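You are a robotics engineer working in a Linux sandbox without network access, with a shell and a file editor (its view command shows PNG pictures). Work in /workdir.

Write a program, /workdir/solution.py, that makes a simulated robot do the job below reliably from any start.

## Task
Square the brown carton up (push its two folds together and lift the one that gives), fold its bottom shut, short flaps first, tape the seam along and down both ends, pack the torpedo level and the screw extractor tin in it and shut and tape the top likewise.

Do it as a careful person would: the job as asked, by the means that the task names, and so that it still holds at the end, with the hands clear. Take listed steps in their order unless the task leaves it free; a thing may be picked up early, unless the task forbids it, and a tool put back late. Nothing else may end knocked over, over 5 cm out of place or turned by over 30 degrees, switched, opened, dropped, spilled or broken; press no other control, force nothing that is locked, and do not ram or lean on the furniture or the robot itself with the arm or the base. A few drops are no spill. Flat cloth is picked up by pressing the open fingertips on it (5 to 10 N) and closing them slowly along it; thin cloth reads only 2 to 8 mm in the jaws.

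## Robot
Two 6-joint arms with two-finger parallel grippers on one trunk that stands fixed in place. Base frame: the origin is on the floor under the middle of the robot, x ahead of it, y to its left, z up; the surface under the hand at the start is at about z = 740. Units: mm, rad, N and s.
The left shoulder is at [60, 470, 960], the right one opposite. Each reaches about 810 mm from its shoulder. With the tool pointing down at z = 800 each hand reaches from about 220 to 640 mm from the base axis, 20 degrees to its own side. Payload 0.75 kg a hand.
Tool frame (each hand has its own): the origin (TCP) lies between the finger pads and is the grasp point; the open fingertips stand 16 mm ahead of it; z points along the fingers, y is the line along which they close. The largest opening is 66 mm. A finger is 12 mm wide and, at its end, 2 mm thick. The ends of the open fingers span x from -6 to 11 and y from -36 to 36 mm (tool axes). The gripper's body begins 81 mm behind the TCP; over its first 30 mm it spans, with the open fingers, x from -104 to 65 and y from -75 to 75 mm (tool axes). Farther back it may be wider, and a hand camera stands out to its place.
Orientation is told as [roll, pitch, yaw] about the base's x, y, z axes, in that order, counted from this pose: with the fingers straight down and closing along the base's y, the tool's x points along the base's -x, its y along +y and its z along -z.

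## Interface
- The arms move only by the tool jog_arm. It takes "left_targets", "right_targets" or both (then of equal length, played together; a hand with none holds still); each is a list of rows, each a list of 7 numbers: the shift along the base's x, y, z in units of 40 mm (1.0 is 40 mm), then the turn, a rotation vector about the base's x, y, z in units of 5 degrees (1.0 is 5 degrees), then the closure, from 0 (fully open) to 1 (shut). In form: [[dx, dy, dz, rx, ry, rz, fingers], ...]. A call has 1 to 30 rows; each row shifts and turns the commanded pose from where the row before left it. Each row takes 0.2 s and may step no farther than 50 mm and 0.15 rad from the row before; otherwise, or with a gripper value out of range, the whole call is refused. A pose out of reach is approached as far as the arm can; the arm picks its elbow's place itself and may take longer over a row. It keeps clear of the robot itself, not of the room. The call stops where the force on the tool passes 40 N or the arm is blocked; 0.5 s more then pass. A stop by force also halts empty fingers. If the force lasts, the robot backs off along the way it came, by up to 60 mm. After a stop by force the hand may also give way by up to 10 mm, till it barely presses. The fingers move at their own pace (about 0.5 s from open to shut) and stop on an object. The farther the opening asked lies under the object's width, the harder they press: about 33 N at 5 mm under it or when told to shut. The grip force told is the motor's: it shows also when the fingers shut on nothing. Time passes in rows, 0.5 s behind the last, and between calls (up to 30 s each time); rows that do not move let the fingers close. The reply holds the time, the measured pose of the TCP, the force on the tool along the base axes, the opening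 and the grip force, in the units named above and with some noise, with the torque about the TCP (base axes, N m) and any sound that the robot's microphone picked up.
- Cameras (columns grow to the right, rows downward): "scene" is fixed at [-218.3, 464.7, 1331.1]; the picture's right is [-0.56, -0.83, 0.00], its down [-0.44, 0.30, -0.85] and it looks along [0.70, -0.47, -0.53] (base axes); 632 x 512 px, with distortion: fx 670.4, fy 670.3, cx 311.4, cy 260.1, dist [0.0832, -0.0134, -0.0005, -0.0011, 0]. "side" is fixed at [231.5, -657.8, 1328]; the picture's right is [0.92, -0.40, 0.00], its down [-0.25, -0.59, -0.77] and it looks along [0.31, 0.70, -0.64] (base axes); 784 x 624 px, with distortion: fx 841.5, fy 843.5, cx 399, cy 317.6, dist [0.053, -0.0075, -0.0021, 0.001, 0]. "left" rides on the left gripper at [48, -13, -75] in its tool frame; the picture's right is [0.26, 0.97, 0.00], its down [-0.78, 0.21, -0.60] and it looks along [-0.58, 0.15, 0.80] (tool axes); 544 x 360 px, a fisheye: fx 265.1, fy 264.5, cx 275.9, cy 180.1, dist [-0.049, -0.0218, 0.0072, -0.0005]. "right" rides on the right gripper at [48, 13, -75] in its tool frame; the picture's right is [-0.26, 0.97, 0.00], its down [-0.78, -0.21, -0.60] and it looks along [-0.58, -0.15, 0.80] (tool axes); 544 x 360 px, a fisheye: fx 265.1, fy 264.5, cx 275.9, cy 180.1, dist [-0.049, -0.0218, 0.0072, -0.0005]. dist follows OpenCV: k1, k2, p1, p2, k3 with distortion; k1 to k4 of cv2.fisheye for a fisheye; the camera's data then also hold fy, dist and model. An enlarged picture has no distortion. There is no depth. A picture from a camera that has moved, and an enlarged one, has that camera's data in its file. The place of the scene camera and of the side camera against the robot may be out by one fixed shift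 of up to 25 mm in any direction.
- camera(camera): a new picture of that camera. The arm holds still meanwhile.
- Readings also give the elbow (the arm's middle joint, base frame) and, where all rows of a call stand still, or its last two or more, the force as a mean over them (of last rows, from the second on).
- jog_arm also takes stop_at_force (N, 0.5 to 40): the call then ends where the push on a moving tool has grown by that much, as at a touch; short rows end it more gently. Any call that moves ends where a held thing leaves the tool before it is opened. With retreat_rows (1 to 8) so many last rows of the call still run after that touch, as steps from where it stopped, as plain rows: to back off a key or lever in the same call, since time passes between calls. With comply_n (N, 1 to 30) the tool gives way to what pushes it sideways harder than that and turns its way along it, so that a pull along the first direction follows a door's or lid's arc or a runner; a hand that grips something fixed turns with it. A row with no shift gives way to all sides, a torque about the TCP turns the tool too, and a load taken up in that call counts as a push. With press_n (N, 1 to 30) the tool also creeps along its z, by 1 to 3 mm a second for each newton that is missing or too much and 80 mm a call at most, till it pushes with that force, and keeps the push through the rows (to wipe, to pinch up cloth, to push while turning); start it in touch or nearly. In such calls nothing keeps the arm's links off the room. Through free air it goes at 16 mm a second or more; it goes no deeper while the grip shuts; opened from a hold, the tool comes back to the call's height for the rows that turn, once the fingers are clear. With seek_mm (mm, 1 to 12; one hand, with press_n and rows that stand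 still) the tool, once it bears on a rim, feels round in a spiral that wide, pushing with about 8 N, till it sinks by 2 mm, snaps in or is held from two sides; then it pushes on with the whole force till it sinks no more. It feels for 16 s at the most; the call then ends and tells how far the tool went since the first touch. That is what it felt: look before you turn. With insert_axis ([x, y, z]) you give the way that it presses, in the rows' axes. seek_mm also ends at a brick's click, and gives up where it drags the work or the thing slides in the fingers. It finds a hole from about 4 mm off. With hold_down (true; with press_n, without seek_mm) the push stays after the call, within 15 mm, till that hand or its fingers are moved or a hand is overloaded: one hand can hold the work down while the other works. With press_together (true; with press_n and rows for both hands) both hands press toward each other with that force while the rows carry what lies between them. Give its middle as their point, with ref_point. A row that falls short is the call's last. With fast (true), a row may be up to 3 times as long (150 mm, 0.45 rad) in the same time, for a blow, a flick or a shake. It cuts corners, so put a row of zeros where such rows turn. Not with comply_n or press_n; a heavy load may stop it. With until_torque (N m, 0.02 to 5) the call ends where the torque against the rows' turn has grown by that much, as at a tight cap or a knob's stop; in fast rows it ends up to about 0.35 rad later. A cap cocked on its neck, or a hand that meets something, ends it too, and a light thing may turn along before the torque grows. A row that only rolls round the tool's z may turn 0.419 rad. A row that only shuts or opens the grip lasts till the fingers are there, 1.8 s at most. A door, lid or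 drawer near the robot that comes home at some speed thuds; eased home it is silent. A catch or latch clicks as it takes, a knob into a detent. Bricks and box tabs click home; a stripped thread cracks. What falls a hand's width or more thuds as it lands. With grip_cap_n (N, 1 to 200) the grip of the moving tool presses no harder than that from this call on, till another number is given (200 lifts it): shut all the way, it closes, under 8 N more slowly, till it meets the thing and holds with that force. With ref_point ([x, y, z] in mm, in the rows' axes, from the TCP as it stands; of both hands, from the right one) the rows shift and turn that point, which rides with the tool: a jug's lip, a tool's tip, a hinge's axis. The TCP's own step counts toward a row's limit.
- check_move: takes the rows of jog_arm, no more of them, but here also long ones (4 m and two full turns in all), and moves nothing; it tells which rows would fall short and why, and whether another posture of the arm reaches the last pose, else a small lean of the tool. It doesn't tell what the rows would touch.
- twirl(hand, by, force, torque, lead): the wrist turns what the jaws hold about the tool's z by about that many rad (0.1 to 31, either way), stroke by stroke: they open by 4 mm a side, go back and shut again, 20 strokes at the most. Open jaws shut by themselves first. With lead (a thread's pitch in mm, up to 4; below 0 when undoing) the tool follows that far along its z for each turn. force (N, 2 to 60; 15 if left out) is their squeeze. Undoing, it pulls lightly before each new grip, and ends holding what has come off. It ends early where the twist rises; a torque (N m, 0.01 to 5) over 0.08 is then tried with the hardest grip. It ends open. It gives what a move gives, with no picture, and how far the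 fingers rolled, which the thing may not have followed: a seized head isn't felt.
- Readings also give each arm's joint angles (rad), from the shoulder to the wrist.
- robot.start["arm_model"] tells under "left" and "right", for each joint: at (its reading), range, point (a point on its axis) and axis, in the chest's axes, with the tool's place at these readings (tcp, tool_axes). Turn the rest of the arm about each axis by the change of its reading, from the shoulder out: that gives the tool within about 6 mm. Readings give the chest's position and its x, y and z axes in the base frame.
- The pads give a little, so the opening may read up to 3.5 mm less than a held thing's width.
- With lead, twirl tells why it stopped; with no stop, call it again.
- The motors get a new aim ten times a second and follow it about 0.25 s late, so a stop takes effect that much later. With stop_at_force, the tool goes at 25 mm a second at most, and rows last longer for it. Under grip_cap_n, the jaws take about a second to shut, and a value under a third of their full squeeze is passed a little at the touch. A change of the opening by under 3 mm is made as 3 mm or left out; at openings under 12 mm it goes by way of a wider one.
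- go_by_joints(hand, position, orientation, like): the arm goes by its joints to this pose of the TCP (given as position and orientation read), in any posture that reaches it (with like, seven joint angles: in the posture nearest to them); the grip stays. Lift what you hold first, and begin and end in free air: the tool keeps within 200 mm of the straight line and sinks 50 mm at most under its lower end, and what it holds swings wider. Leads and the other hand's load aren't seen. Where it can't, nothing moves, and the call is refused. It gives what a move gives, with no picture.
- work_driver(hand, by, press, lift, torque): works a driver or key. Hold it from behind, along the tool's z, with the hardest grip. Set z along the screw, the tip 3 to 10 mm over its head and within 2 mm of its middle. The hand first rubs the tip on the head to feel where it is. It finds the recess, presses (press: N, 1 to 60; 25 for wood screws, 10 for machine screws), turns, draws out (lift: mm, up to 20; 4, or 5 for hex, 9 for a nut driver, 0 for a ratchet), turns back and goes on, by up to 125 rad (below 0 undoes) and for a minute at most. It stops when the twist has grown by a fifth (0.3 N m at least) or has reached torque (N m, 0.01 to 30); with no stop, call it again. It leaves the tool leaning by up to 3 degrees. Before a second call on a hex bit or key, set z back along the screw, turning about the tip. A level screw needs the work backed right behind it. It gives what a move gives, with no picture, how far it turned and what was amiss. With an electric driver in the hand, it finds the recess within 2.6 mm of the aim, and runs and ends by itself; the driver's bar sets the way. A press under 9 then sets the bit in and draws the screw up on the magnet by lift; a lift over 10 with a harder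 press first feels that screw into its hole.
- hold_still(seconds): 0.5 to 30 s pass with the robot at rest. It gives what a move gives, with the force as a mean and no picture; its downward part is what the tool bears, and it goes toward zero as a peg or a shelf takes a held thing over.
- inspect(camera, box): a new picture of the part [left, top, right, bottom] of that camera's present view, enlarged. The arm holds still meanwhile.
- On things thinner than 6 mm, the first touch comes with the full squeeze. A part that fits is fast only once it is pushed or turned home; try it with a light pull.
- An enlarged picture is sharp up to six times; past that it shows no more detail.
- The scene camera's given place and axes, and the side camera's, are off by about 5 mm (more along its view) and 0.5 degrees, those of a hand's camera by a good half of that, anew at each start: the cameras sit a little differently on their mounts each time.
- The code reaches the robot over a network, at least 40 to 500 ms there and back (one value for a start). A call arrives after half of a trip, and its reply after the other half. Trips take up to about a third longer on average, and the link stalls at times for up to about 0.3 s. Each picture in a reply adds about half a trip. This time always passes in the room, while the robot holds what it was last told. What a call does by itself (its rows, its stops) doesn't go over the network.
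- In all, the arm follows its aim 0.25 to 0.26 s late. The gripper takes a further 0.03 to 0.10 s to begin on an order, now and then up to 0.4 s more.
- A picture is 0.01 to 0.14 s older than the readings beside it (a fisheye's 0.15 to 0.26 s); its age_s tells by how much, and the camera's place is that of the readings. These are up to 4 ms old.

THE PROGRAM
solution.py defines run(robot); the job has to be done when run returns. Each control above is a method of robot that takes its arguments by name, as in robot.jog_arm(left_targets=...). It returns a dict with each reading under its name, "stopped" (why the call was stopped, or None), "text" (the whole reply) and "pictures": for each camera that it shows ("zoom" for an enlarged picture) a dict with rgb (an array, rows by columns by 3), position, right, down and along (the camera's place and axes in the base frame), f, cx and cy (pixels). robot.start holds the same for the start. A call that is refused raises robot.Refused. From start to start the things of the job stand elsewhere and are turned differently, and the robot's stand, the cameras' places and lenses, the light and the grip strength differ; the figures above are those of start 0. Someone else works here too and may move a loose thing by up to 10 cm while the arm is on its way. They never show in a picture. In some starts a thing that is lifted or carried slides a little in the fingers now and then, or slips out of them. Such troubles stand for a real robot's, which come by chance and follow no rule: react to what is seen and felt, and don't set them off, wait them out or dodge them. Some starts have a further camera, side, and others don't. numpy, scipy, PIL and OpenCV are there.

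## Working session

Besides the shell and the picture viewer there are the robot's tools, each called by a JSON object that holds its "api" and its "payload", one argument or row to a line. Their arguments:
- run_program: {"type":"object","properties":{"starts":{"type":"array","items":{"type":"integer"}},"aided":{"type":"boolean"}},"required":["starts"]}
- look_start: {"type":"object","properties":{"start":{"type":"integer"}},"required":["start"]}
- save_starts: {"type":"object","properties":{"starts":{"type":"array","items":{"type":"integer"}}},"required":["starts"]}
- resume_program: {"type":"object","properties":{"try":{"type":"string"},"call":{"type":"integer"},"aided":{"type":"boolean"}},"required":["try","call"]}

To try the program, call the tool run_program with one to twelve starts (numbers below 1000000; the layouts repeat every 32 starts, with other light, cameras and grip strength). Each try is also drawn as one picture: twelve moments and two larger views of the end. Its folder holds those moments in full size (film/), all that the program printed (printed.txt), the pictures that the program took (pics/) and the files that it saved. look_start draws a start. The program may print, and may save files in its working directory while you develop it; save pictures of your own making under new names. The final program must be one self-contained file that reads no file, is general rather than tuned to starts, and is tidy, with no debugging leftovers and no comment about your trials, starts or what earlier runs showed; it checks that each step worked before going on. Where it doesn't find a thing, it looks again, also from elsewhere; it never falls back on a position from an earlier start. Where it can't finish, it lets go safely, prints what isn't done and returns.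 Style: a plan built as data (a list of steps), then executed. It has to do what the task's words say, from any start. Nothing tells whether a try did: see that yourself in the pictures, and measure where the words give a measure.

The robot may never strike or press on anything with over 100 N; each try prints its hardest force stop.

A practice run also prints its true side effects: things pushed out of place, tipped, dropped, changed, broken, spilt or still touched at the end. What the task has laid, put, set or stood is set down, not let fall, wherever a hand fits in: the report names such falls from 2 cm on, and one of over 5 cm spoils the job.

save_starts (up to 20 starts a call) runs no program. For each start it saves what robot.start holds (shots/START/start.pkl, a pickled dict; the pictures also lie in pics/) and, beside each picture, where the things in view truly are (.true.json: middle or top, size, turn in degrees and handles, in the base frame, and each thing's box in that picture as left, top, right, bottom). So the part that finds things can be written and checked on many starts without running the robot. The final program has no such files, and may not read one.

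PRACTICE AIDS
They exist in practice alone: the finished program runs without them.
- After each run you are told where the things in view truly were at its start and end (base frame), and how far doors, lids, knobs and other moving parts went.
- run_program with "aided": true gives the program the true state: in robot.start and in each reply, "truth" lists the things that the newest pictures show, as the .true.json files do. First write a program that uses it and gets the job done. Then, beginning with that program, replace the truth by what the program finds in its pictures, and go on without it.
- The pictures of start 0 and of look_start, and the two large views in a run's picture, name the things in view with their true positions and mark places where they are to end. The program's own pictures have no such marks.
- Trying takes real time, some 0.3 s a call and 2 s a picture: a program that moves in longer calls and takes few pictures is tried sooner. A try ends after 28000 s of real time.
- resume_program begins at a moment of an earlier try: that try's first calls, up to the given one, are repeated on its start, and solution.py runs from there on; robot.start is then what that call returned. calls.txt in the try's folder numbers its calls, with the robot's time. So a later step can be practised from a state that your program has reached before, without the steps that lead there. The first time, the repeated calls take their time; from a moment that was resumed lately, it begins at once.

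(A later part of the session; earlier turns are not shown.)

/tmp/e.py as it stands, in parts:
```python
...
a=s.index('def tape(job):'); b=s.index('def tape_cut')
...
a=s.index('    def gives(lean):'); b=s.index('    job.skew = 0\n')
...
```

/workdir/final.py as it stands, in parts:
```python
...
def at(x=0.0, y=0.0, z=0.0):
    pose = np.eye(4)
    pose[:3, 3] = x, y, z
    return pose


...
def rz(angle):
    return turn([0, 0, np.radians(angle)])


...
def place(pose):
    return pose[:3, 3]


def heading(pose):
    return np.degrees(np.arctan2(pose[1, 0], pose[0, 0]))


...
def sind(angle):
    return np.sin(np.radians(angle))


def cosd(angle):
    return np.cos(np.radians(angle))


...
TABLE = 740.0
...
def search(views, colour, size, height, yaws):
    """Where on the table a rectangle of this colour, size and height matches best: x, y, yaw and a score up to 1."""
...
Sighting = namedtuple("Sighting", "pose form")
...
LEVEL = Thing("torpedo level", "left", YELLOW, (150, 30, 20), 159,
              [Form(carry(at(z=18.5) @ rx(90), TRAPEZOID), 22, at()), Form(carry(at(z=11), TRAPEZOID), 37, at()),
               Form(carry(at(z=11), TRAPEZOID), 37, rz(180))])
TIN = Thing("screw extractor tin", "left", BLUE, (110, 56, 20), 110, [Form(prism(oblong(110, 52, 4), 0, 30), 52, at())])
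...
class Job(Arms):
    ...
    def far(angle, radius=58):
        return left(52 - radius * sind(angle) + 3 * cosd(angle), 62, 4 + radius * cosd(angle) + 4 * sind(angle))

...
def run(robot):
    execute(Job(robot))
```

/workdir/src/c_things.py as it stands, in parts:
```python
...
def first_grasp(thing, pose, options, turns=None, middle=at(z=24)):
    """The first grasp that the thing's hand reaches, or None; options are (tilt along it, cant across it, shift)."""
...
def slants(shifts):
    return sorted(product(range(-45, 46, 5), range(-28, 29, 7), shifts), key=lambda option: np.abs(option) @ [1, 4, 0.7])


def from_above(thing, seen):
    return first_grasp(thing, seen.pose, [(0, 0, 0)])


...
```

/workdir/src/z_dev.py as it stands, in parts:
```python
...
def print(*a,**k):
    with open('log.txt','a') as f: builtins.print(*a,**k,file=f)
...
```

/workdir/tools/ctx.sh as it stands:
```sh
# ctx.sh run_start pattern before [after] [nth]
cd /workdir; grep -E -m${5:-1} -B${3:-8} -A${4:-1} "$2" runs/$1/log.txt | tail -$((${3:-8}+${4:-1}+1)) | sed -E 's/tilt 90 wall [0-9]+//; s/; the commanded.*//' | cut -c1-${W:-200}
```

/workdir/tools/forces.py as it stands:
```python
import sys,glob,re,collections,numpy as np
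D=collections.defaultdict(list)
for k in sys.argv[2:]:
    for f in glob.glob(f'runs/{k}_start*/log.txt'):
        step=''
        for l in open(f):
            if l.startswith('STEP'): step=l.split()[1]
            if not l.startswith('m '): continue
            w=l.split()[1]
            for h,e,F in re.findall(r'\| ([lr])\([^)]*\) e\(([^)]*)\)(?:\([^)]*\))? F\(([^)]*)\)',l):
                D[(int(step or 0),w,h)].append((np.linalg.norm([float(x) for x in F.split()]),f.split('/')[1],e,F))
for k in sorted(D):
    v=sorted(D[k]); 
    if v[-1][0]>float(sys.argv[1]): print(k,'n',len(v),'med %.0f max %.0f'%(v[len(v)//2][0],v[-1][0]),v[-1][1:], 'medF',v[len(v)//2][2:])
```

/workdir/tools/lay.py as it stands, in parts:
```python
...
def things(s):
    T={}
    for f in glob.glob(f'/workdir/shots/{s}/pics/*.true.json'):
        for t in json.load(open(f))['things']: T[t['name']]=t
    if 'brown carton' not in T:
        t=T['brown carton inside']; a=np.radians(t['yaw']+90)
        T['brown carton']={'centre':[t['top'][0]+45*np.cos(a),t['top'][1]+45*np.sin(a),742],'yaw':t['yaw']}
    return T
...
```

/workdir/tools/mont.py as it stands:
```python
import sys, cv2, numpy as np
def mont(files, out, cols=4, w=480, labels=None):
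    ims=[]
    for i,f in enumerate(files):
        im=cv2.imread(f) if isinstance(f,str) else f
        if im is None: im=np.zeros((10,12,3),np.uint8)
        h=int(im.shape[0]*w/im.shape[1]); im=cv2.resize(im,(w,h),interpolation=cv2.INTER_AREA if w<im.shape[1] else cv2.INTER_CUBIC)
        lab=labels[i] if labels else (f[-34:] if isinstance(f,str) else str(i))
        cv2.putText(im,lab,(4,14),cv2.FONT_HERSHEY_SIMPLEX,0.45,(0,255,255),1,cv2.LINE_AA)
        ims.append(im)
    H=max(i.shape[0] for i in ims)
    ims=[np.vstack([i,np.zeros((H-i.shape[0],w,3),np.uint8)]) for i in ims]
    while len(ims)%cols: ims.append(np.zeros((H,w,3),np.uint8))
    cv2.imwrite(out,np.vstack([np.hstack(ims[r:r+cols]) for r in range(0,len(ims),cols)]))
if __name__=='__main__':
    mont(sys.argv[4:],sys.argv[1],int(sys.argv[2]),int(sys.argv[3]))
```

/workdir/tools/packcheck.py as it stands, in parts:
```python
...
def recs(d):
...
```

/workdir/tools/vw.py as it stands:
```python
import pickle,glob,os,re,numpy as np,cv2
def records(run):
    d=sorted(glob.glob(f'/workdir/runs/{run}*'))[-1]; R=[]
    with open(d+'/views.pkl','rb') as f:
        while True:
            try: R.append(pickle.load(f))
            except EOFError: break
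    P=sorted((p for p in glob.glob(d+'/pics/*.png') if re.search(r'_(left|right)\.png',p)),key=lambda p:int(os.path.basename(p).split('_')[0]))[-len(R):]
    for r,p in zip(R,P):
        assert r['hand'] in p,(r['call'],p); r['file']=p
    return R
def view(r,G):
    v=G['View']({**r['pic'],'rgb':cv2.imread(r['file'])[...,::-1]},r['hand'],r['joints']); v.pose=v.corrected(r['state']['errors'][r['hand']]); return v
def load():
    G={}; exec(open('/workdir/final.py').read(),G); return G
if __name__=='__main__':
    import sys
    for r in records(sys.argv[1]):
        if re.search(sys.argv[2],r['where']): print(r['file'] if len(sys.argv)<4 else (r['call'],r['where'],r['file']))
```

```bash
cd /workdir && sed -n '/TROUBLE/,$p' runs/087_start15/log.txt | sed -E 's/tilt 90 wall [0-9]+//; s/; the commanded.*//' | cut -c1-230 | sed -n 4,42p
```

```text
m let_go:10 #179 | l(366 0 1060) e(6 -9 51)(-7 -5 -2) F(-1 0 -7) w66 | r(291 -77 1127) e(-1 3 -9) F(2 2 -12) w22
m let_go:14 #180 | r(291 -75 1241) e(0 2 4) F(-6 -12 -17) w22
m let_go:19 #181 | l(378 330 1052) e(-2 0 12) F(11 -6 2) w66
m let_go:17/put_back:4 #182 | r(485 -516 1149) e(2 -5 -3) F(16 0 5) w22
m let_go:17/put_back:4 #183 | r(549 -391 1248) e(-7 0 5)(-3 4 0) F(-11 1 -10) w22
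m let_go:17/put_back:4 #184 | r(430 -596 985) e(0 -1 -3) F(13 -6 -4) w22
m let_go:17/put_back:5 #185 | r(470 -593 801) e(0 2 8) F(-10 2 5) w22
m let_go:17/put_back:6 #186 | r(469 -596 765) e(-1 -1 0) F(-9 6 8) w22
m let_go:17/put_back:7/release:4 #187 | r(470 -597 765) e(0 -2 0) F(0 2 -1) w62
m let_go:17/put_back:8 #188 | r(470 -596 840) e(0 -1 -3) F(0 0 -8) w65
m let_go:19 #189 | r(592 -398 1324) e(13 0 -5) F(2 0 -6) w65
m let_go:19 #190 | r(440 -469 1136) e(-8 1 2)(2 3 1) F(4 0 -6) w65
m let_go:19 #191 | r(378 -331 1047) e(-2 -1 7) F(2 0 6) w65
STEP 8 turn the carton to tape its bottom t=373/421
m swivel:2/stands_at:1 #192 | l(235 -23 1026) e(-3 0 -5) F(-3 17 -4) w66 | r(450 -159 1026) e(2 0 -5) F(-17 -11 -8) w65
  see swivel:2/stands_at:1 (345 -98 12 3 94 90 90 91) share 0.50 [0.56 0.42] n 88 RUMMAGED 0.12
   true (339 -102) 11 z876  bottom 71 90 -1 2 top 0 0 1 0 #194
m swivel:2/stands_at:1 #195 | l(321 25 1028) e(3 1 -3) F(9 -16 5) w66 | r(371 -220 1032) e(-1 0 1) F(12 7 5) w65
  see swivel:2/stands_at:1 (332 -109 -21 2 58 93 4 70) share 0.69 [0.71 0.68] n 161 RUMMAGED 0.16
   true (332 -109) -21 z876  bottom 71 90 0 4 top 0 0 1 0 #197
m swivel:2/stands_at:1 #198 | l(332 71 1015) e(-8 9 0)(1 3 0) F(-18 21 -8) w66 | r(287 -227 1038) e(1 -2 7) F(10 3 8) w65 WARN {'left beyond': 15, 'left limit': '(50 53 16 19 129 -42)'}
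  see swivel:2/stands_at:1 (327 -143 -45 0 76 89 75 90) share 0.28 [0.28 0.28] n 50 RUMMAGED 0.12
   true (314 -120) -45 z874 tilt 79 wall 88 bottom 71 90 0 10 top 0 0 1 0 #200
m swivel:2/stands_at:1 #201 | l(378 201 1070) e(-2 1 0) F(12 -5 4) w66 | r(379 -278 1067) e(-1 2 -3) F(-10 0 -4) w65 WARN {'left beyond': 6, 'left limit': '(49 47 28 20 125 -44)'}
  see swivel:2/stands_at:1 (319 -131 -49 2 -2 91 6 73) share 0.84 [0.83 0.85] n 194 RUMMAGED 0.19
   true (322 -131) -49 z876  bottom 71 89 0 5 top 0 0 1 0 #203
m swivel:2/stands_at:1 #204 | l(335 82 984) e(-8 10 -4) F(-4 6 0) w66 | r(223 -214 1032) e(-1 -1 1) F(6 8 3) w65 WARN {'left beyond': 15, 'left limit': '(52 56 16 7 131 -73)'}
m swivel:5 #205 | l(342 64 939) e(-61 91 2) F(1 5 25) w66 | r(234 -205 937) e(0 -1 0) F(-1 1 6) w65 WARN {'left beyond': 122, 'left limit': '(52 56 17 8 131 -73)'}
m swivel:6/clamp:1 #206 | l(347 56 937) e(-45 92 0)(-3 -2 1) F(0 1 2) w66 | r(242 -197 937) e(-3 -2 0) F(3 3 2) w65 TEXT stopped in row 12 (left hand): the force on the tool passed its limit at 40 N (the readings are from after th
TROUBLE stopped in row 12 (left hand): the force on the tool passed its limit at 40 N (the readings are from after the stop); th
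   true (329 -137) -54 z876  bottom 71 89 2 5 top 0 0 -8 -1 #207
Trouble in the step 'turn the carton to tape its bottom': stopped in row 12 (left hand): the force on the tool passed its limit at 40 N (the readings are from after the stop)
m let_go:10 #208 | l(341 68 962) e(-14 18 -18) F(10 -14 -2) w66 | r(232 -204 978) e(-1 0 -1) F(2 1 -8) w65 WARN {'left beyond': 25, 'left limit': '(53 57 16 7 126 -72)'}
m let_go:14 #209 | l(333 81 1016) e(-8 13 -4) F(8 -11 -1) w66 WARN {'left beyond': 21, 'left limit': '(53 53 16 8 131 -71)'}
m let_go:14 #210 | r(232 -204 1019) e(0 0 -1) F(0 1 -7) w65
m let_go:19 #211 | l(376 332 1048) e(-4 2 8) F(13 -6 5) w66
m let_go:19 #212 | r(380 -330 1039) e(0 0 -1) F(-10 -4 -6) w65
STEP 8 turn the carton to tape its bottom t=421/477
m swivel:2/stands_at:1 #213 | l(335 82 981) e(-8 10 -7) F(-9 10 -3) w66 | r(224 -214 1032) e(-1 -1 1) F(6 9 5) w65 WARN {'left beyond': 15, 'left limit': '(52 56 16 7 131 -73)'}
```

```bash
cd /workdir && for s in 2 18; do echo == $s; grep -E '^  tape |CHECK|^STEP (11|22)|  gun |TROUBLE' runs/087_start$s/log.txt | cut -c1-150; done; grep -E '^  tape ' runs/087_start*/log.txt | grep -v '#########$' | cut -d/ -f2- | sed 's/\/log.txt//' | tr '\n' ';' | cut -c1-2500
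```

```text
== 2
STEP 11 tape the bottom t=328/358
  gun (1 0 0 37) 0.83/63 -> inhand (-6 0 42)(0 -13 0)
  tape left .###########
  tape right ############
  tape left ##.
  tape right ###
CHECK FAILED
STEP 11 tape the bottom t=511/558
  gun (2 0 3 36) 0.80/61 -> inhand (-7 0 42)(0 -14 0)
  tape left .###########
  tape right ############
  tape left ###
  tape right ###
STEP 22 tape the top t=886/899
  gun (3 0 -1 36) 0.83/152 -> inhand (-9 0 47)(0 -14 0)
  tape left .###########
  tape right ####.#######
  tape left ###
  tape right ###
== 18
STEP 11 tape the bottom t=353/413
  gun (-2 0 8 54) 0.91/69 -> inhand (1 0 -19)(0 4 0)
  tape left #.######....
  tape right ####.####...
  tape left .##
  tape right ###
CHECK FAILED
STEP 11 tape the bottom t=540/632
  gun (-8 0 5 53) 0.96/65 -> inhand (8 0 -15)(0 3 0)
  tape left ...#########
  tape right ####.#######
  tape left .##
  tape right ###
CHECK FAILED
STEP 11 tape the bottom t=728/822
  gun (-8 0 12 57) 0.88/63 -> inhand (5 0 -36)(0 7 0)
  tape left ...#########
  tape right ####.#######
  tape left ###
  tape right ###
STEP 22 tape the top t=1115/1160
  gun (-2 0 6 54) 0.91/69 -> inhand (2 0 -18)(0 4 0)
  tape left ############
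  tape right ###.########
  tape left ###
  tape right ###
087_start1:  tape right ####.#######;087_start1:  tape left ###;087_start1:  tape right ###;087_start1:  tape right ##.#.#######;087_start1:  tape left ###;087_start1:  tape right ###;087_start13:  tape right ###.########;087_start13:  tape left ###;087_start13:  tape right ###;087_start16:  tape right ####..######;087_start16:  tape left ###;087_start16:  tape right ###;087_start16:  tape right ####..######;087_start16:  tape left ###;087_start16:  tape right ###;087_start17:  tape left ###;087_start17:  tape right ###;087_start17:  tape right ###.########;087_start17:  tape left ###;087_start17:  tape right ###;087_start18:  tape left #.######....;087_start18:  tape right ####.####...;087_start18:  tape left .##;087_start18:  tape right ###;087_start18:  tape right ####.#######;087_start18:  tape left .##;087_start18:  tape right ###;087_start18:  tape right ####.#######;087_start18:  tape left ###;087_start18:  tape right ###;087_start18:  tape right ###.########;087_start18:  tape left ###;087_start18:  tape right ###;087_start2:  tape left ##.;087_start2:  tape right ###;087_start2:  tape left ###;087_start2:  tape right ###;087_start2:  tape right ####.#######;087_start2:  tape left ###;087_start2:  tape right ###;087_start4:  tape right ####.#######;087_start4:  tape left ###;087_start4:  tape right ###;087_start4:  tape right ####.#######;087_start4:  tape left ###;087_start4:  tape right ###;087_start6:  tape left ###;087_start6:  tape right ###;087_start6:  tape right ###.########;087_start6:  tape left ###;087_start6:  tape right ###;087_start8:  tape right ####.#######;087_start8:  tape left ###;087_start8:  tape right ###;087_start8:  tape right ###..#######;087_start8:  tape left ###;087_start8:  tape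 right ###;087_start9:  tape left ###;087_start9:  tape right ###;087_start9:  tape right ####.#######;087_start9:  tape left ###;087_start9:  tape right ###;
```

```bash
cd /workdir && python3 - <<'E'
import sys; sys.path.insert(0,'/workdir/tools')
from packcheck import *
F=[]
for s in (18,2):
    R=[r for r in recs('runs/087_start%d'%s) if r['where'].startswith('taped') and r['hand']=='left'][:3]
    F+=[r['file'] for r in R]
subprocess.run(['python3','tools/mont.py','view/a.png','3','544']+F)
E
sed -n '/STEP 11/,/STEP 12/p' runs/087_start18/log.txt | sed -E 's/tilt 90 wall [0-9]+//' | cut -c1-170 | head -30
```

```text
STEP 11 tape the bottom t=353/413
m tape:16 #178 | r(602 -398 1319) e(23 1 -10) F(3 -1 -9) w22
m tape:16 #179 | r(459 -396 1169) e(-10 -3 11)(-1 6 0) F(11 -1 -1) w22
m tape:16 #180 | r(540 -165 1158) e(-4 0 -4) F(-19 -10 -14) w22
  gun (-2 0 8 54) 0.91/69 -> inhand (1 0 -19)(0 4 0)
   true (377 -102) 67 z875  bottom 90 90 90 90 top 1 0 9 -3 | inhand (5 -2 -16)(-2 4 0) roller (18 -159 35) lean 6 side 3 steer -2 #181
m tape:20 #182 | r(564 -185 1063) e(-1 -1 1) F(2 0 2) w22
m tape:21 #183 | r(558 -177 1052) e(2 3 -10) F(23 7 2) w22
m tape:23 #184 | r(528 -161 1055) e(-15 13 -6)(-1 1 3) F(28 6 0) w24
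m tape:24 #185 | r(526 -158 1118) e(-17 17 14)(1 -1 4) F(-15 -11 -16) w24 TEXT heard: rip
m tape:26 #186 | r(516 -155 1175) e(-27 20 28)(2 -1 3) F(-18 -8 -18) w22 TEXT heard: rip WARN {'right beyond': 5}
m tape:27 #187 | r(519 -160 1143) e(5 2 0) F(27 11 10) w22
m tape:28 #188 | r(512 -168 1125) e(-2 -6 -1) F(12 3 15) w23 TEXT heard: rip
m tape:31 #189 | r(425 -130 1117) e(-8 -2 -4) F(14 5 14) w23 TEXT heard: rip, rip
m tape:32 #190 | l(269 -33 997) e(1 -1 -11) F(4 -14 0) w66
m tape:33 #191 | l(371 17 995) e(0 2 6) F(-11 8 -1) w66
m tape:34 #192 | l(366 -14 948) e(-3 1 3) F(2 0 7) w66
m tape:35 #193 | l(365 -16 947) e(-4 -1 2) F(0 1 16) w66
m tape:35 #194 | l(363 -17 947) e(-5 -2 2) F(6 -5 27) w66
m tape:36 #196 | r(115 13 1059) e(-20 -2 -11)(-3 0 2) F(6 -14 -6) w22 TEXT heard: snap
m tape:37 #197 | r(99 22 1085) e(-12 -4 15) F(6 -15 -8) w22
m tape:38 #198 | r(112 23 1052) e(1 -2 0) F(-2 0 1) w22
m tape:39 #199 | r(137 19 1042) e(11 -3 -10) F(-7 14 -8) w23 TEXT heard: rip
m tape:40 #200 | r(138 21 1003) e(10 -7 -6) F(-8 4 2) w23 TEXT heard: rip
m tape:41 #201 | r(189 -4 1054) e(4 0 0) F(-6 18 0) w23
m tape:42 #202 | r(135 11 1178) e(-1 4 1) F(2 -16 -15) w23 TEXT heard: snap
m tape:44 #203 | l(368 -17 997) e(-1 -3 -8) F(6 -7 -4) w66
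m tape:45 #204 | l(382 330 1053) e(2 0 13) F(12 -5 2) w66
STEP 12 lay the tape gun down after the bottom t=431/511
STEP 11 tape the bottom t=540/632
```

View /workdir/view/a.png

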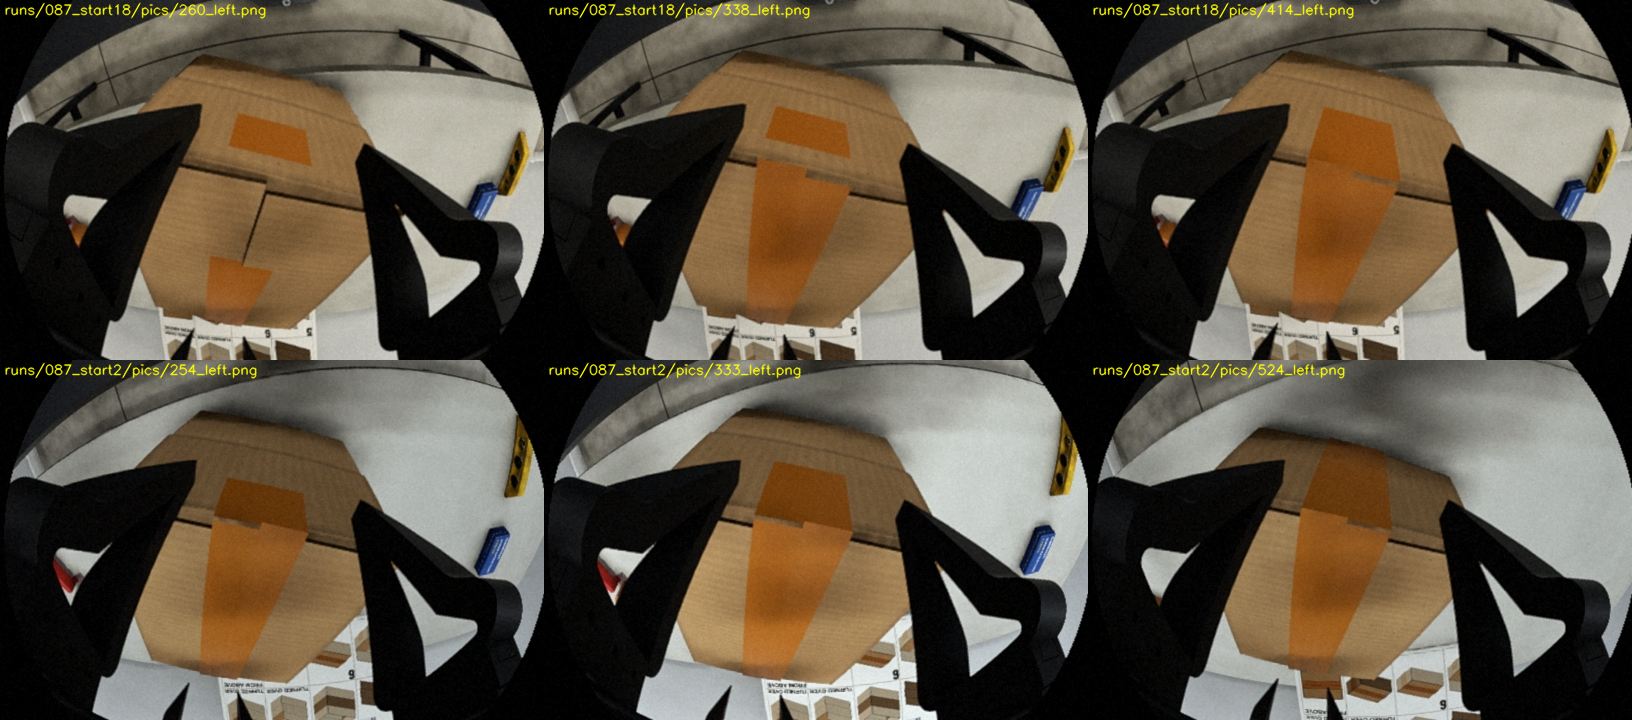

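```bash
cd /workdir && python3 - <<'E'
import glob,re
for d in sorted(glob.glob('runs/08[47]_start*')):
    L=open(d+'/log.txt').read().split('\n'); o=[]
    for i,l in enumerate(L):
        if l.startswith('  see long_flaps_down'):
            v=re.search(r'\((.*?)\) share (\S+) \[(.*?)\]',l); t=re.search(r'true \((.*?)\) (\S+)',L[i+1])
            b=[int(x) for x in v[1].split()]
            g=next((m for m in L[i:i+40] if 'roller (' in m),None)
            r=re.search(r'true \((.*?)\) (\S+).*roller \((.*?)\)',g) if g else None
            f=next((m for m in L[i:i+90] if m.startswith('  tape left')),'')
            if t: o.append('%s (%d %d %d) s%s rx %s'%(b[:3],b[0]-int(t[1].split()[0]),b[1]-int(t[1].split()[1]),b[2]-int(t[2]),v[2],r and r[3].split()[0]))
    print(d[5:],' | '.join(o))
E
```

```text
084_start0 [386, -109, 62] (-1 -1 -1) s0.68 rx -26 | [411, -112, 64] (-3 0 0) s0.83 rx -10
084_start12 [387, -108, 65] (1 -2 0) s0.77 rx -17 | [410, -111, 64] (-3 0 0) s0.75 rx -19
084_start17 
084_start21 [393, -116, 62] (-1 0 0) s0.76 rx -40 | [399, -115, 62] (4 -2 0) s0.85 rx None | [413, -114, 65] (-4 1 0) s0.80 rx 3
084_start26 [392, -106, 68] (2 -1 0) s0.73 rx -29 | [414, -112, 64] (-2 0 0) s0.87 rx -45
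084_start27 [385, -104, 64] (3 -2 -1) s0.80 rx 7 | [407, -112, 62] (-3 0 -1) s0.73 rx 4 | [400, -113, 61] (1 -1 0) s0.84 rx 13
084_start3 [390, -113, 63] (-2 -2 -1) s0.73 rx -3 | [411, -113, 63] (-4 0 -1) s0.81 rx -22
084_start30 [389, -100, 67] (2 0 0) s0.87 rx -5 | [405, -108, 63] (-1 1 -1) s0.77 rx 10
084_start5 [382, -107, 64] (0 -1 0) s0.83 rx 20 | [406, -115, 61] (-1 -1 -1) s0.82 rx -41
084_start7 [382, -106, 64] (-1 -1 0) s0.67 rx -12 | [411, -109, 64] (-3 1 -1) s0.70 rx -27
087_start1 [392, -117, 63] (1 -1 -1) s0.78 rx 0 | [405, -113, 62] (-4 1 -1) s0.75 rx -3
087_start11 
087_start13 [379, -106, 65] (-1 -1 0) s0.81 rx 17
087_start15 [341, -93, 56] (-3 -3 -2) s0.54 rx -27
087_start16 [399, -111, 65] (3 0 0) s0.69 rx 14 | [411, -110, 63] (-3 1 -1) s0.80 rx -32
087_start17 [392, -115, 64] (-1 0 0) s0.65 rx 9 | [408, -112, 64] (-2 0 0) s0.78 rx 3
087_start18 [376, -98, 67] (-2 2 0) s0.82 rx 18 | [382, -99, 67] (3 -1 0) s0.82 rx 20 | [381, -98, 67] (1 0 0) s0.79 rx 27 | [411, -116, 62] (1 -1 -1) s0.67 rx 14
087_start2 [391, -116, 64] (-1 0 0) s0.65 rx -40 | [395, -116, 64] (2 -2 0) s0.76 rx -32 | [411, -112, 64] (-4 1 0) s0.75 rx -44
087_start4 [388, -114, 63] (-2 1 0) s0.66 rx -38 | [412, -110, 64] (-3 2 0) s0.79 rx -45
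087_start6 [388, -113, 63] (-2 1 0) s0.69 rx -44 | [407, -110, 63] (-4 2 -1) s0.82 rx -45
087_start8 [390, -110, 67] (1 0 0) s0.77 rx -41 | [408, -111, 63] (-3 1 0) s0.74 rx -38
087_start9 [380, -108, 64] (-2 2 0) s0.70 rx 4 | [403, -115, 62] (-4 2 -1) s0.80 rx -1
```

```bash
cd /workdir && python3 tools/forces.py 34 087 | cut -c1-200 | head -40; cat tools/sub.py; cat tools/lay.py | head -20; ls shots | wc -l
```

```text
(5, 'square:42', 'r') n 87 med 13 max 36 ('087_start18', '0 -20 -2', '-16 -28 17') medF ('-5 -1 8', '11 5 -5')
(6, 'stand:14', 'r') n 11 med 29 max 34 ('087_start18', '7 -9 4', '-10 -31 11') medF ('5 -3 3', '-9 -25 11')
(6, 'stand:9/clamp:3', 'l') n 22 med 27 max 38 ('087_start17', '3 5 -2', '-12 35 9') medF ('3 3 0', '-6 25 7')
(8, 'swivel:9', 'l') n 33 med 32 max 35 ('087_start16', '0 -3 -2', '-19 29 -3') medF ('-3 -2 -2', '-17 27 -3')
(9, 'long_flaps:17', 'l') n 8 med 20 max 34 ('087_start18', '1 2 0', '0 -10 33') medF ('-1 3 1', '-2 -2 20')
(9, 'long_flaps:28', 'l') n 20 med 28 max 39 ('087_start17', '6 2 0', '6 -18 34') medF ('5 1 -1', '5 -7 27')
(11, 'tape:26', 'r') n 15 med 23 max 34 ('087_start13', '-19 24 14', '-25 -11 -21') medF ('-16 26 10', '-18 -7 -12')
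(11, 'tape:35', 'l') n 28 med 24 max 36 ('087_start15', '1 -1 37', '-4 8 35') medF ('-4 -1 2', '12 -11 18')
(14, 'swivel:6/clamp:3', 'l') n 20 med 25 max 35 ('087_start2', '-7 -5 3', '-22 27 0') medF ('-6 -5 3', '-17 18 1')
(14, 'swivel:6/clamp:3', 'r') n 20 med 20 max 35 ('087_start17', '2 -5 -4', '34 7 5') medF ('2 -6 -4', '20 -4 0')
(15, 'turn_over:16', 'l') n 10 med 33 max 36 ('087_start17', '0 2 4', '-15 30 14') medF ('3 1 8', '-12 27 14')
(15, 'turn_over:16', 'r') n 10 med 33 max 37 ('087_start18', '-1 0 8', '-14 -30 16') medF ('5 -2 8', '-12 -27 15')
(17, 'pack:6/take:14', 'l') n 11 med 7 max 37 ('087_start13', '18 0 41', '14 -8 33') medF ('0 1 2', '2 -2 6')
(18, 'short_flaps:6/clamp:3', 'l') n 18 med 26 max 38 ('087_start17', '1 4 1', '-14 33 12') medF ('0 2 0', '-9 23 8')
(19, 'swivel:9', 'l') n 27 med 33 max 36 ('087_start2', '2 0 -3', '-19 30 0') medF ('1 0 -4', '-18 28 0')
(20, 'long_flaps:28', 'l') n 18 med 25 max 36 ('087_start4', '11 6 -2', '8 -14 32') medF ('7 2 1', '8 -16 18')
def sub(f,a,b,n=1):
    f='/workdir/src/'+f if '/' not in f else f
    s=open(f).read(); assert s.count(a)>=1,(f,a); assert n==0 or s.count(a)==1,('many',f,a); open(f,'w').write(s.replace(a,b))
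import json,glob,numpy as np
def things(s):
    T={}
    for f in glob.glob(f'/workdir/shots/{s}/pics/*.true.json'):
        for t in json.load(open(f))['things']: T[t['name']]=t
    if 'brown carton' not in T:
        t=T['brown carton inside']; a=np.radians(t['yaw']+90)
        T['brown carton']={'centre':[t['top'][0]+45*np.cos(a),t['top'][1]+45*np.sin(a),742],'yaw':t['yaw']}
    return T
if __name__=='__main__':
  for s in range(32):
    try: T=things(s)
    except KeyError: print(s,'?'); continue
    c=T['brown carton']; a=np.radians(c['yaw']+90); R=np.array([[np.cos(a),-np.sin(a)],[np.sin(a),np.cos(a)]])
    o=f"{s:2d} c {c['centre'][0]:.0f},{c['centre'][1]:.0f},{c['yaw']+90:.0f} "
    for n in ('torpedo level','screw extractor tin','red tape gun','leaflet'):
        if n in T:
            t=T[n]; p=R.T@(np.array(t['centre'][:2])-c['centre'][:2]); o+=f"|{n[:1]} {t['centre'][0]:.0f},{t['centre'][1]:.0f},{t['yaw']:.0f}"+(f" ({p[1]-120:.0f})" if n[0] in 'ts' else '')
    print(o)
32
```

```bash
cd /workdir && grep -E 'long_flaps:2[78]|clamp:[13]' runs/087_start17/log.txt | cut -c1-140
```

```text
m stand:9/clamp:1 #97 | l(391 4 859) e(2 4 -2) F(-10 17 9) w66 | r(383 -279 862) e(1 -4 1) F(-5 -9 8) w66
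m stand:9/clamp:3 #98 | l(392 4 859) e(2 5 -2) F(-11 22 7) w66 | r(383 -279 862) e(2 -4 1) F(-8 -16 8) w66
m stand:9/clamp:3 #99 | l(393 4 859) e(3 5 -2) F(-12 35 9) w66 | r(384 -279 862) e(2 -4 1) F(-10 -25 8) w66
m swivel:6/clamp:1 #119 | l(413 82 937) e(4 4 -1) F(-14 16 -1) w66 | r(411 -122 937) e(4 -4 0) F(-13 -17 2) w66
m swivel:6/clamp:3 #120 | l(414 82 937) e(5 4 0) F(-13 23 0) w66 | r(413 -121 937) e(5 -4 0) F(-7 -18 4) w66
m swivel:6/clamp:3 #121 | l(415 82 937) e(6 4 0) F(-7 23 4) w66 | r(413 -121 937) e(5 -4 0) F(-12 -26 2) w66
m long_flaps:27 #138 | l(325 -74 959) e(8 2 11) F(4 -3 11) w66
m long_flaps:28 #139 | l(323 -74 949) e(6 2 1) F(4 -2 16) w66
m long_flaps:28 #140 | l(323 -74 949) e(6 2 0) F(6 -18 34) w66
m swivel:6/clamp:1 #201 | l(301 -70 940) e(-6 -3 3) F(-12 21 0) w66 | r(490 -153 932) e(4 -4 -5) F(26 9 4) w65
m swivel:6/clamp:3 #202 | l(301 -72 940) e(-6 -5 3) F(-13 17 2) w66 | r(489 -154 933) e(2 -5 -4) F(31 6 5) w66
m swivel:6/clamp:3 #203 | l(301 -72 940) e(-6 -5 3) F(-17 18 1) w66 | r(489 -154 933) e(2 -5 -4) F(34 7 5) w66
m turn_over:10/clamp:1 #217 | l(379 134 861) e(3 3 1) F(-8 11 8) w66 | r(373 -152 862) e(-1 -3 2) F(-10 -13 8) w65
m turn_over:10/clamp:3 #218 | l(380 135 861) e(5 4 1) F(-6 18 8) w66 | r(375 -151 862) e(0 -3 2) F(-10 -21 9) w65
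m turn_over:10/clamp:3 #219 | l(381 135 861) e(5 4 1) F(-4 28 7) w66 | r(375 -151 862) e(0 -3 2) F(-7 -30 7) w65
m short_flaps:6/clamp:1 #281 | l(383 136 857) e(0 4 1) F(-11 12 9) w66 | r(391 -147 857) e(1 -4 1) F(-12 -12 9) w64
m short_flaps:6/clamp:3 #282 | l(384 136 857) e(1 4 1) F(-10 20 8) w65 | r(393 -147 857) e(3 -4 1) F(-10 -20 8) w64
m short_flaps:6/clamp:3 #283 | l(384 136 857) e(1 4 1) F(-14 33 12) w65 | r(393 -147 856) e(3 -4 0) F(-10 -26 10) w64
m swivel:6/clamp:1 #299 | l(391 93 854) e(3 3 0) F(-13 16 4) w66 | r(404 -109 854) e(3 -4 0) F(-12 -15 4) w66
m swivel:6/clamp:3 #300 | l(392 93 854) e(4 3 0) F(-14 24 3) w66 | r(405 -109 853) e(4 -4 -1) F(-9 -19 4) w66
m swivel:6/clamp:3 #301 | l(392 93 854) e(4 2 0) F(-10 23 4) w66 | r(405 -110 854) e(4 -4 0) F(-8 -22 4) w66
m long_flaps:27 #320 | l(348 -78 872) e(9 4 7) F(4 -4 10) w66
m long_flaps:28 #321 | l(345 -78 865) e(6 4 0) F(6 -9 20) w66
m long_flaps:28 #322 | l(345 -78 865) e(6 5 -1) F(6 -12 28) w66
```

```bash
cd /workdir && cat > /tmp/reach.py <<'E'
import sys; sys.path.insert(0,'/workdir/tools')
import vw,numpy as np,lay
G=vw.load(); globals().update({k:v for k,v in G.items() if not k.startswith('__')})
rng=np.random.default_rng(0)
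def lean(thing,seen,maxc):
    return first_grasp(thing, seen.pose, [o for o in slants(np.linspace(-1, 1, 5) * (thing.length / 2 - 28)) if abs(o[1])<=maxc and o[0]%15==0])
for thing,maxc in ((TIN,14),(LEVEL,28)):
  n=np.zeros(4); far=[]
  for s in range(32):
    t=lay.things(s).get(thing.name)
    if not t: continue
    for k in range(7):
        a=rng.uniform(0,360); r=rng.uniform(50,100)*(k>0)
        p=at(t['centre'][0]+r*cosd(a),t['centre'][1]+r*sind(a),TABLE)@rz(t['yaw']+rng.uniform(-15,15)*(k>0)); seen=Sighting(p,thing.forms[0])
        c=0 if from_above(thing,seen) else 1 if lean(thing,seen,maxc) else 2 if lean(thing._replace(hand='right'),seen,maxc) else 3
        n[c]+=k>0
        if c==3: far.append((s,k,*place(p)[:2].round(),round(heading(p))))
  print(thing.name,(n/n.sum()).round(2),[tuple(int(x) for x in f) for f in far])
E
python3 /tmp/reach.py; python3 - <<'E'
import sys; sys.path.insert(0,'/workdir/tools')
import lay
print(lay.things(11).get('leaflet'))
E
```

```text
screw extractor tin [0.44 0.42 0.04 0.1 ] [(8, 1, 716, 221, 92), (8, 2, 716, 161, 107), (8, 3, 743, 198, 109), (8, 4, 690, 175, 91), (9, 3, 703, 183, 41), (9, 6, 691, 227, 53), (11, 6, 571, 103, 53), (12, 2, 607, 26, 24), (12, 6, 627, 19, 4), (14, 1, 646, -24, 112), (14, 2, 632, -38, 88), (14, 6, 570, -62, 105), (15, 5, 638, 60, -74), (16, 2, 647, 31, -1), (16, 3, 720, 140, -2), (16, 6, 707, 162, 2), (21, 6, 671, 71, -33), (23, 0, 679, 181, -157), (23, 6, 748, 112, -164), (26, 1, 592, -11, 79)]
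torpedo level [0.82 0.16 0.   0.02] [(24, 3, 748, 105, -93), (24, 6, 680, 47, -77), (27, 3, 663, 78, 91), (27, 4, 676, 123, 90)]
None
```

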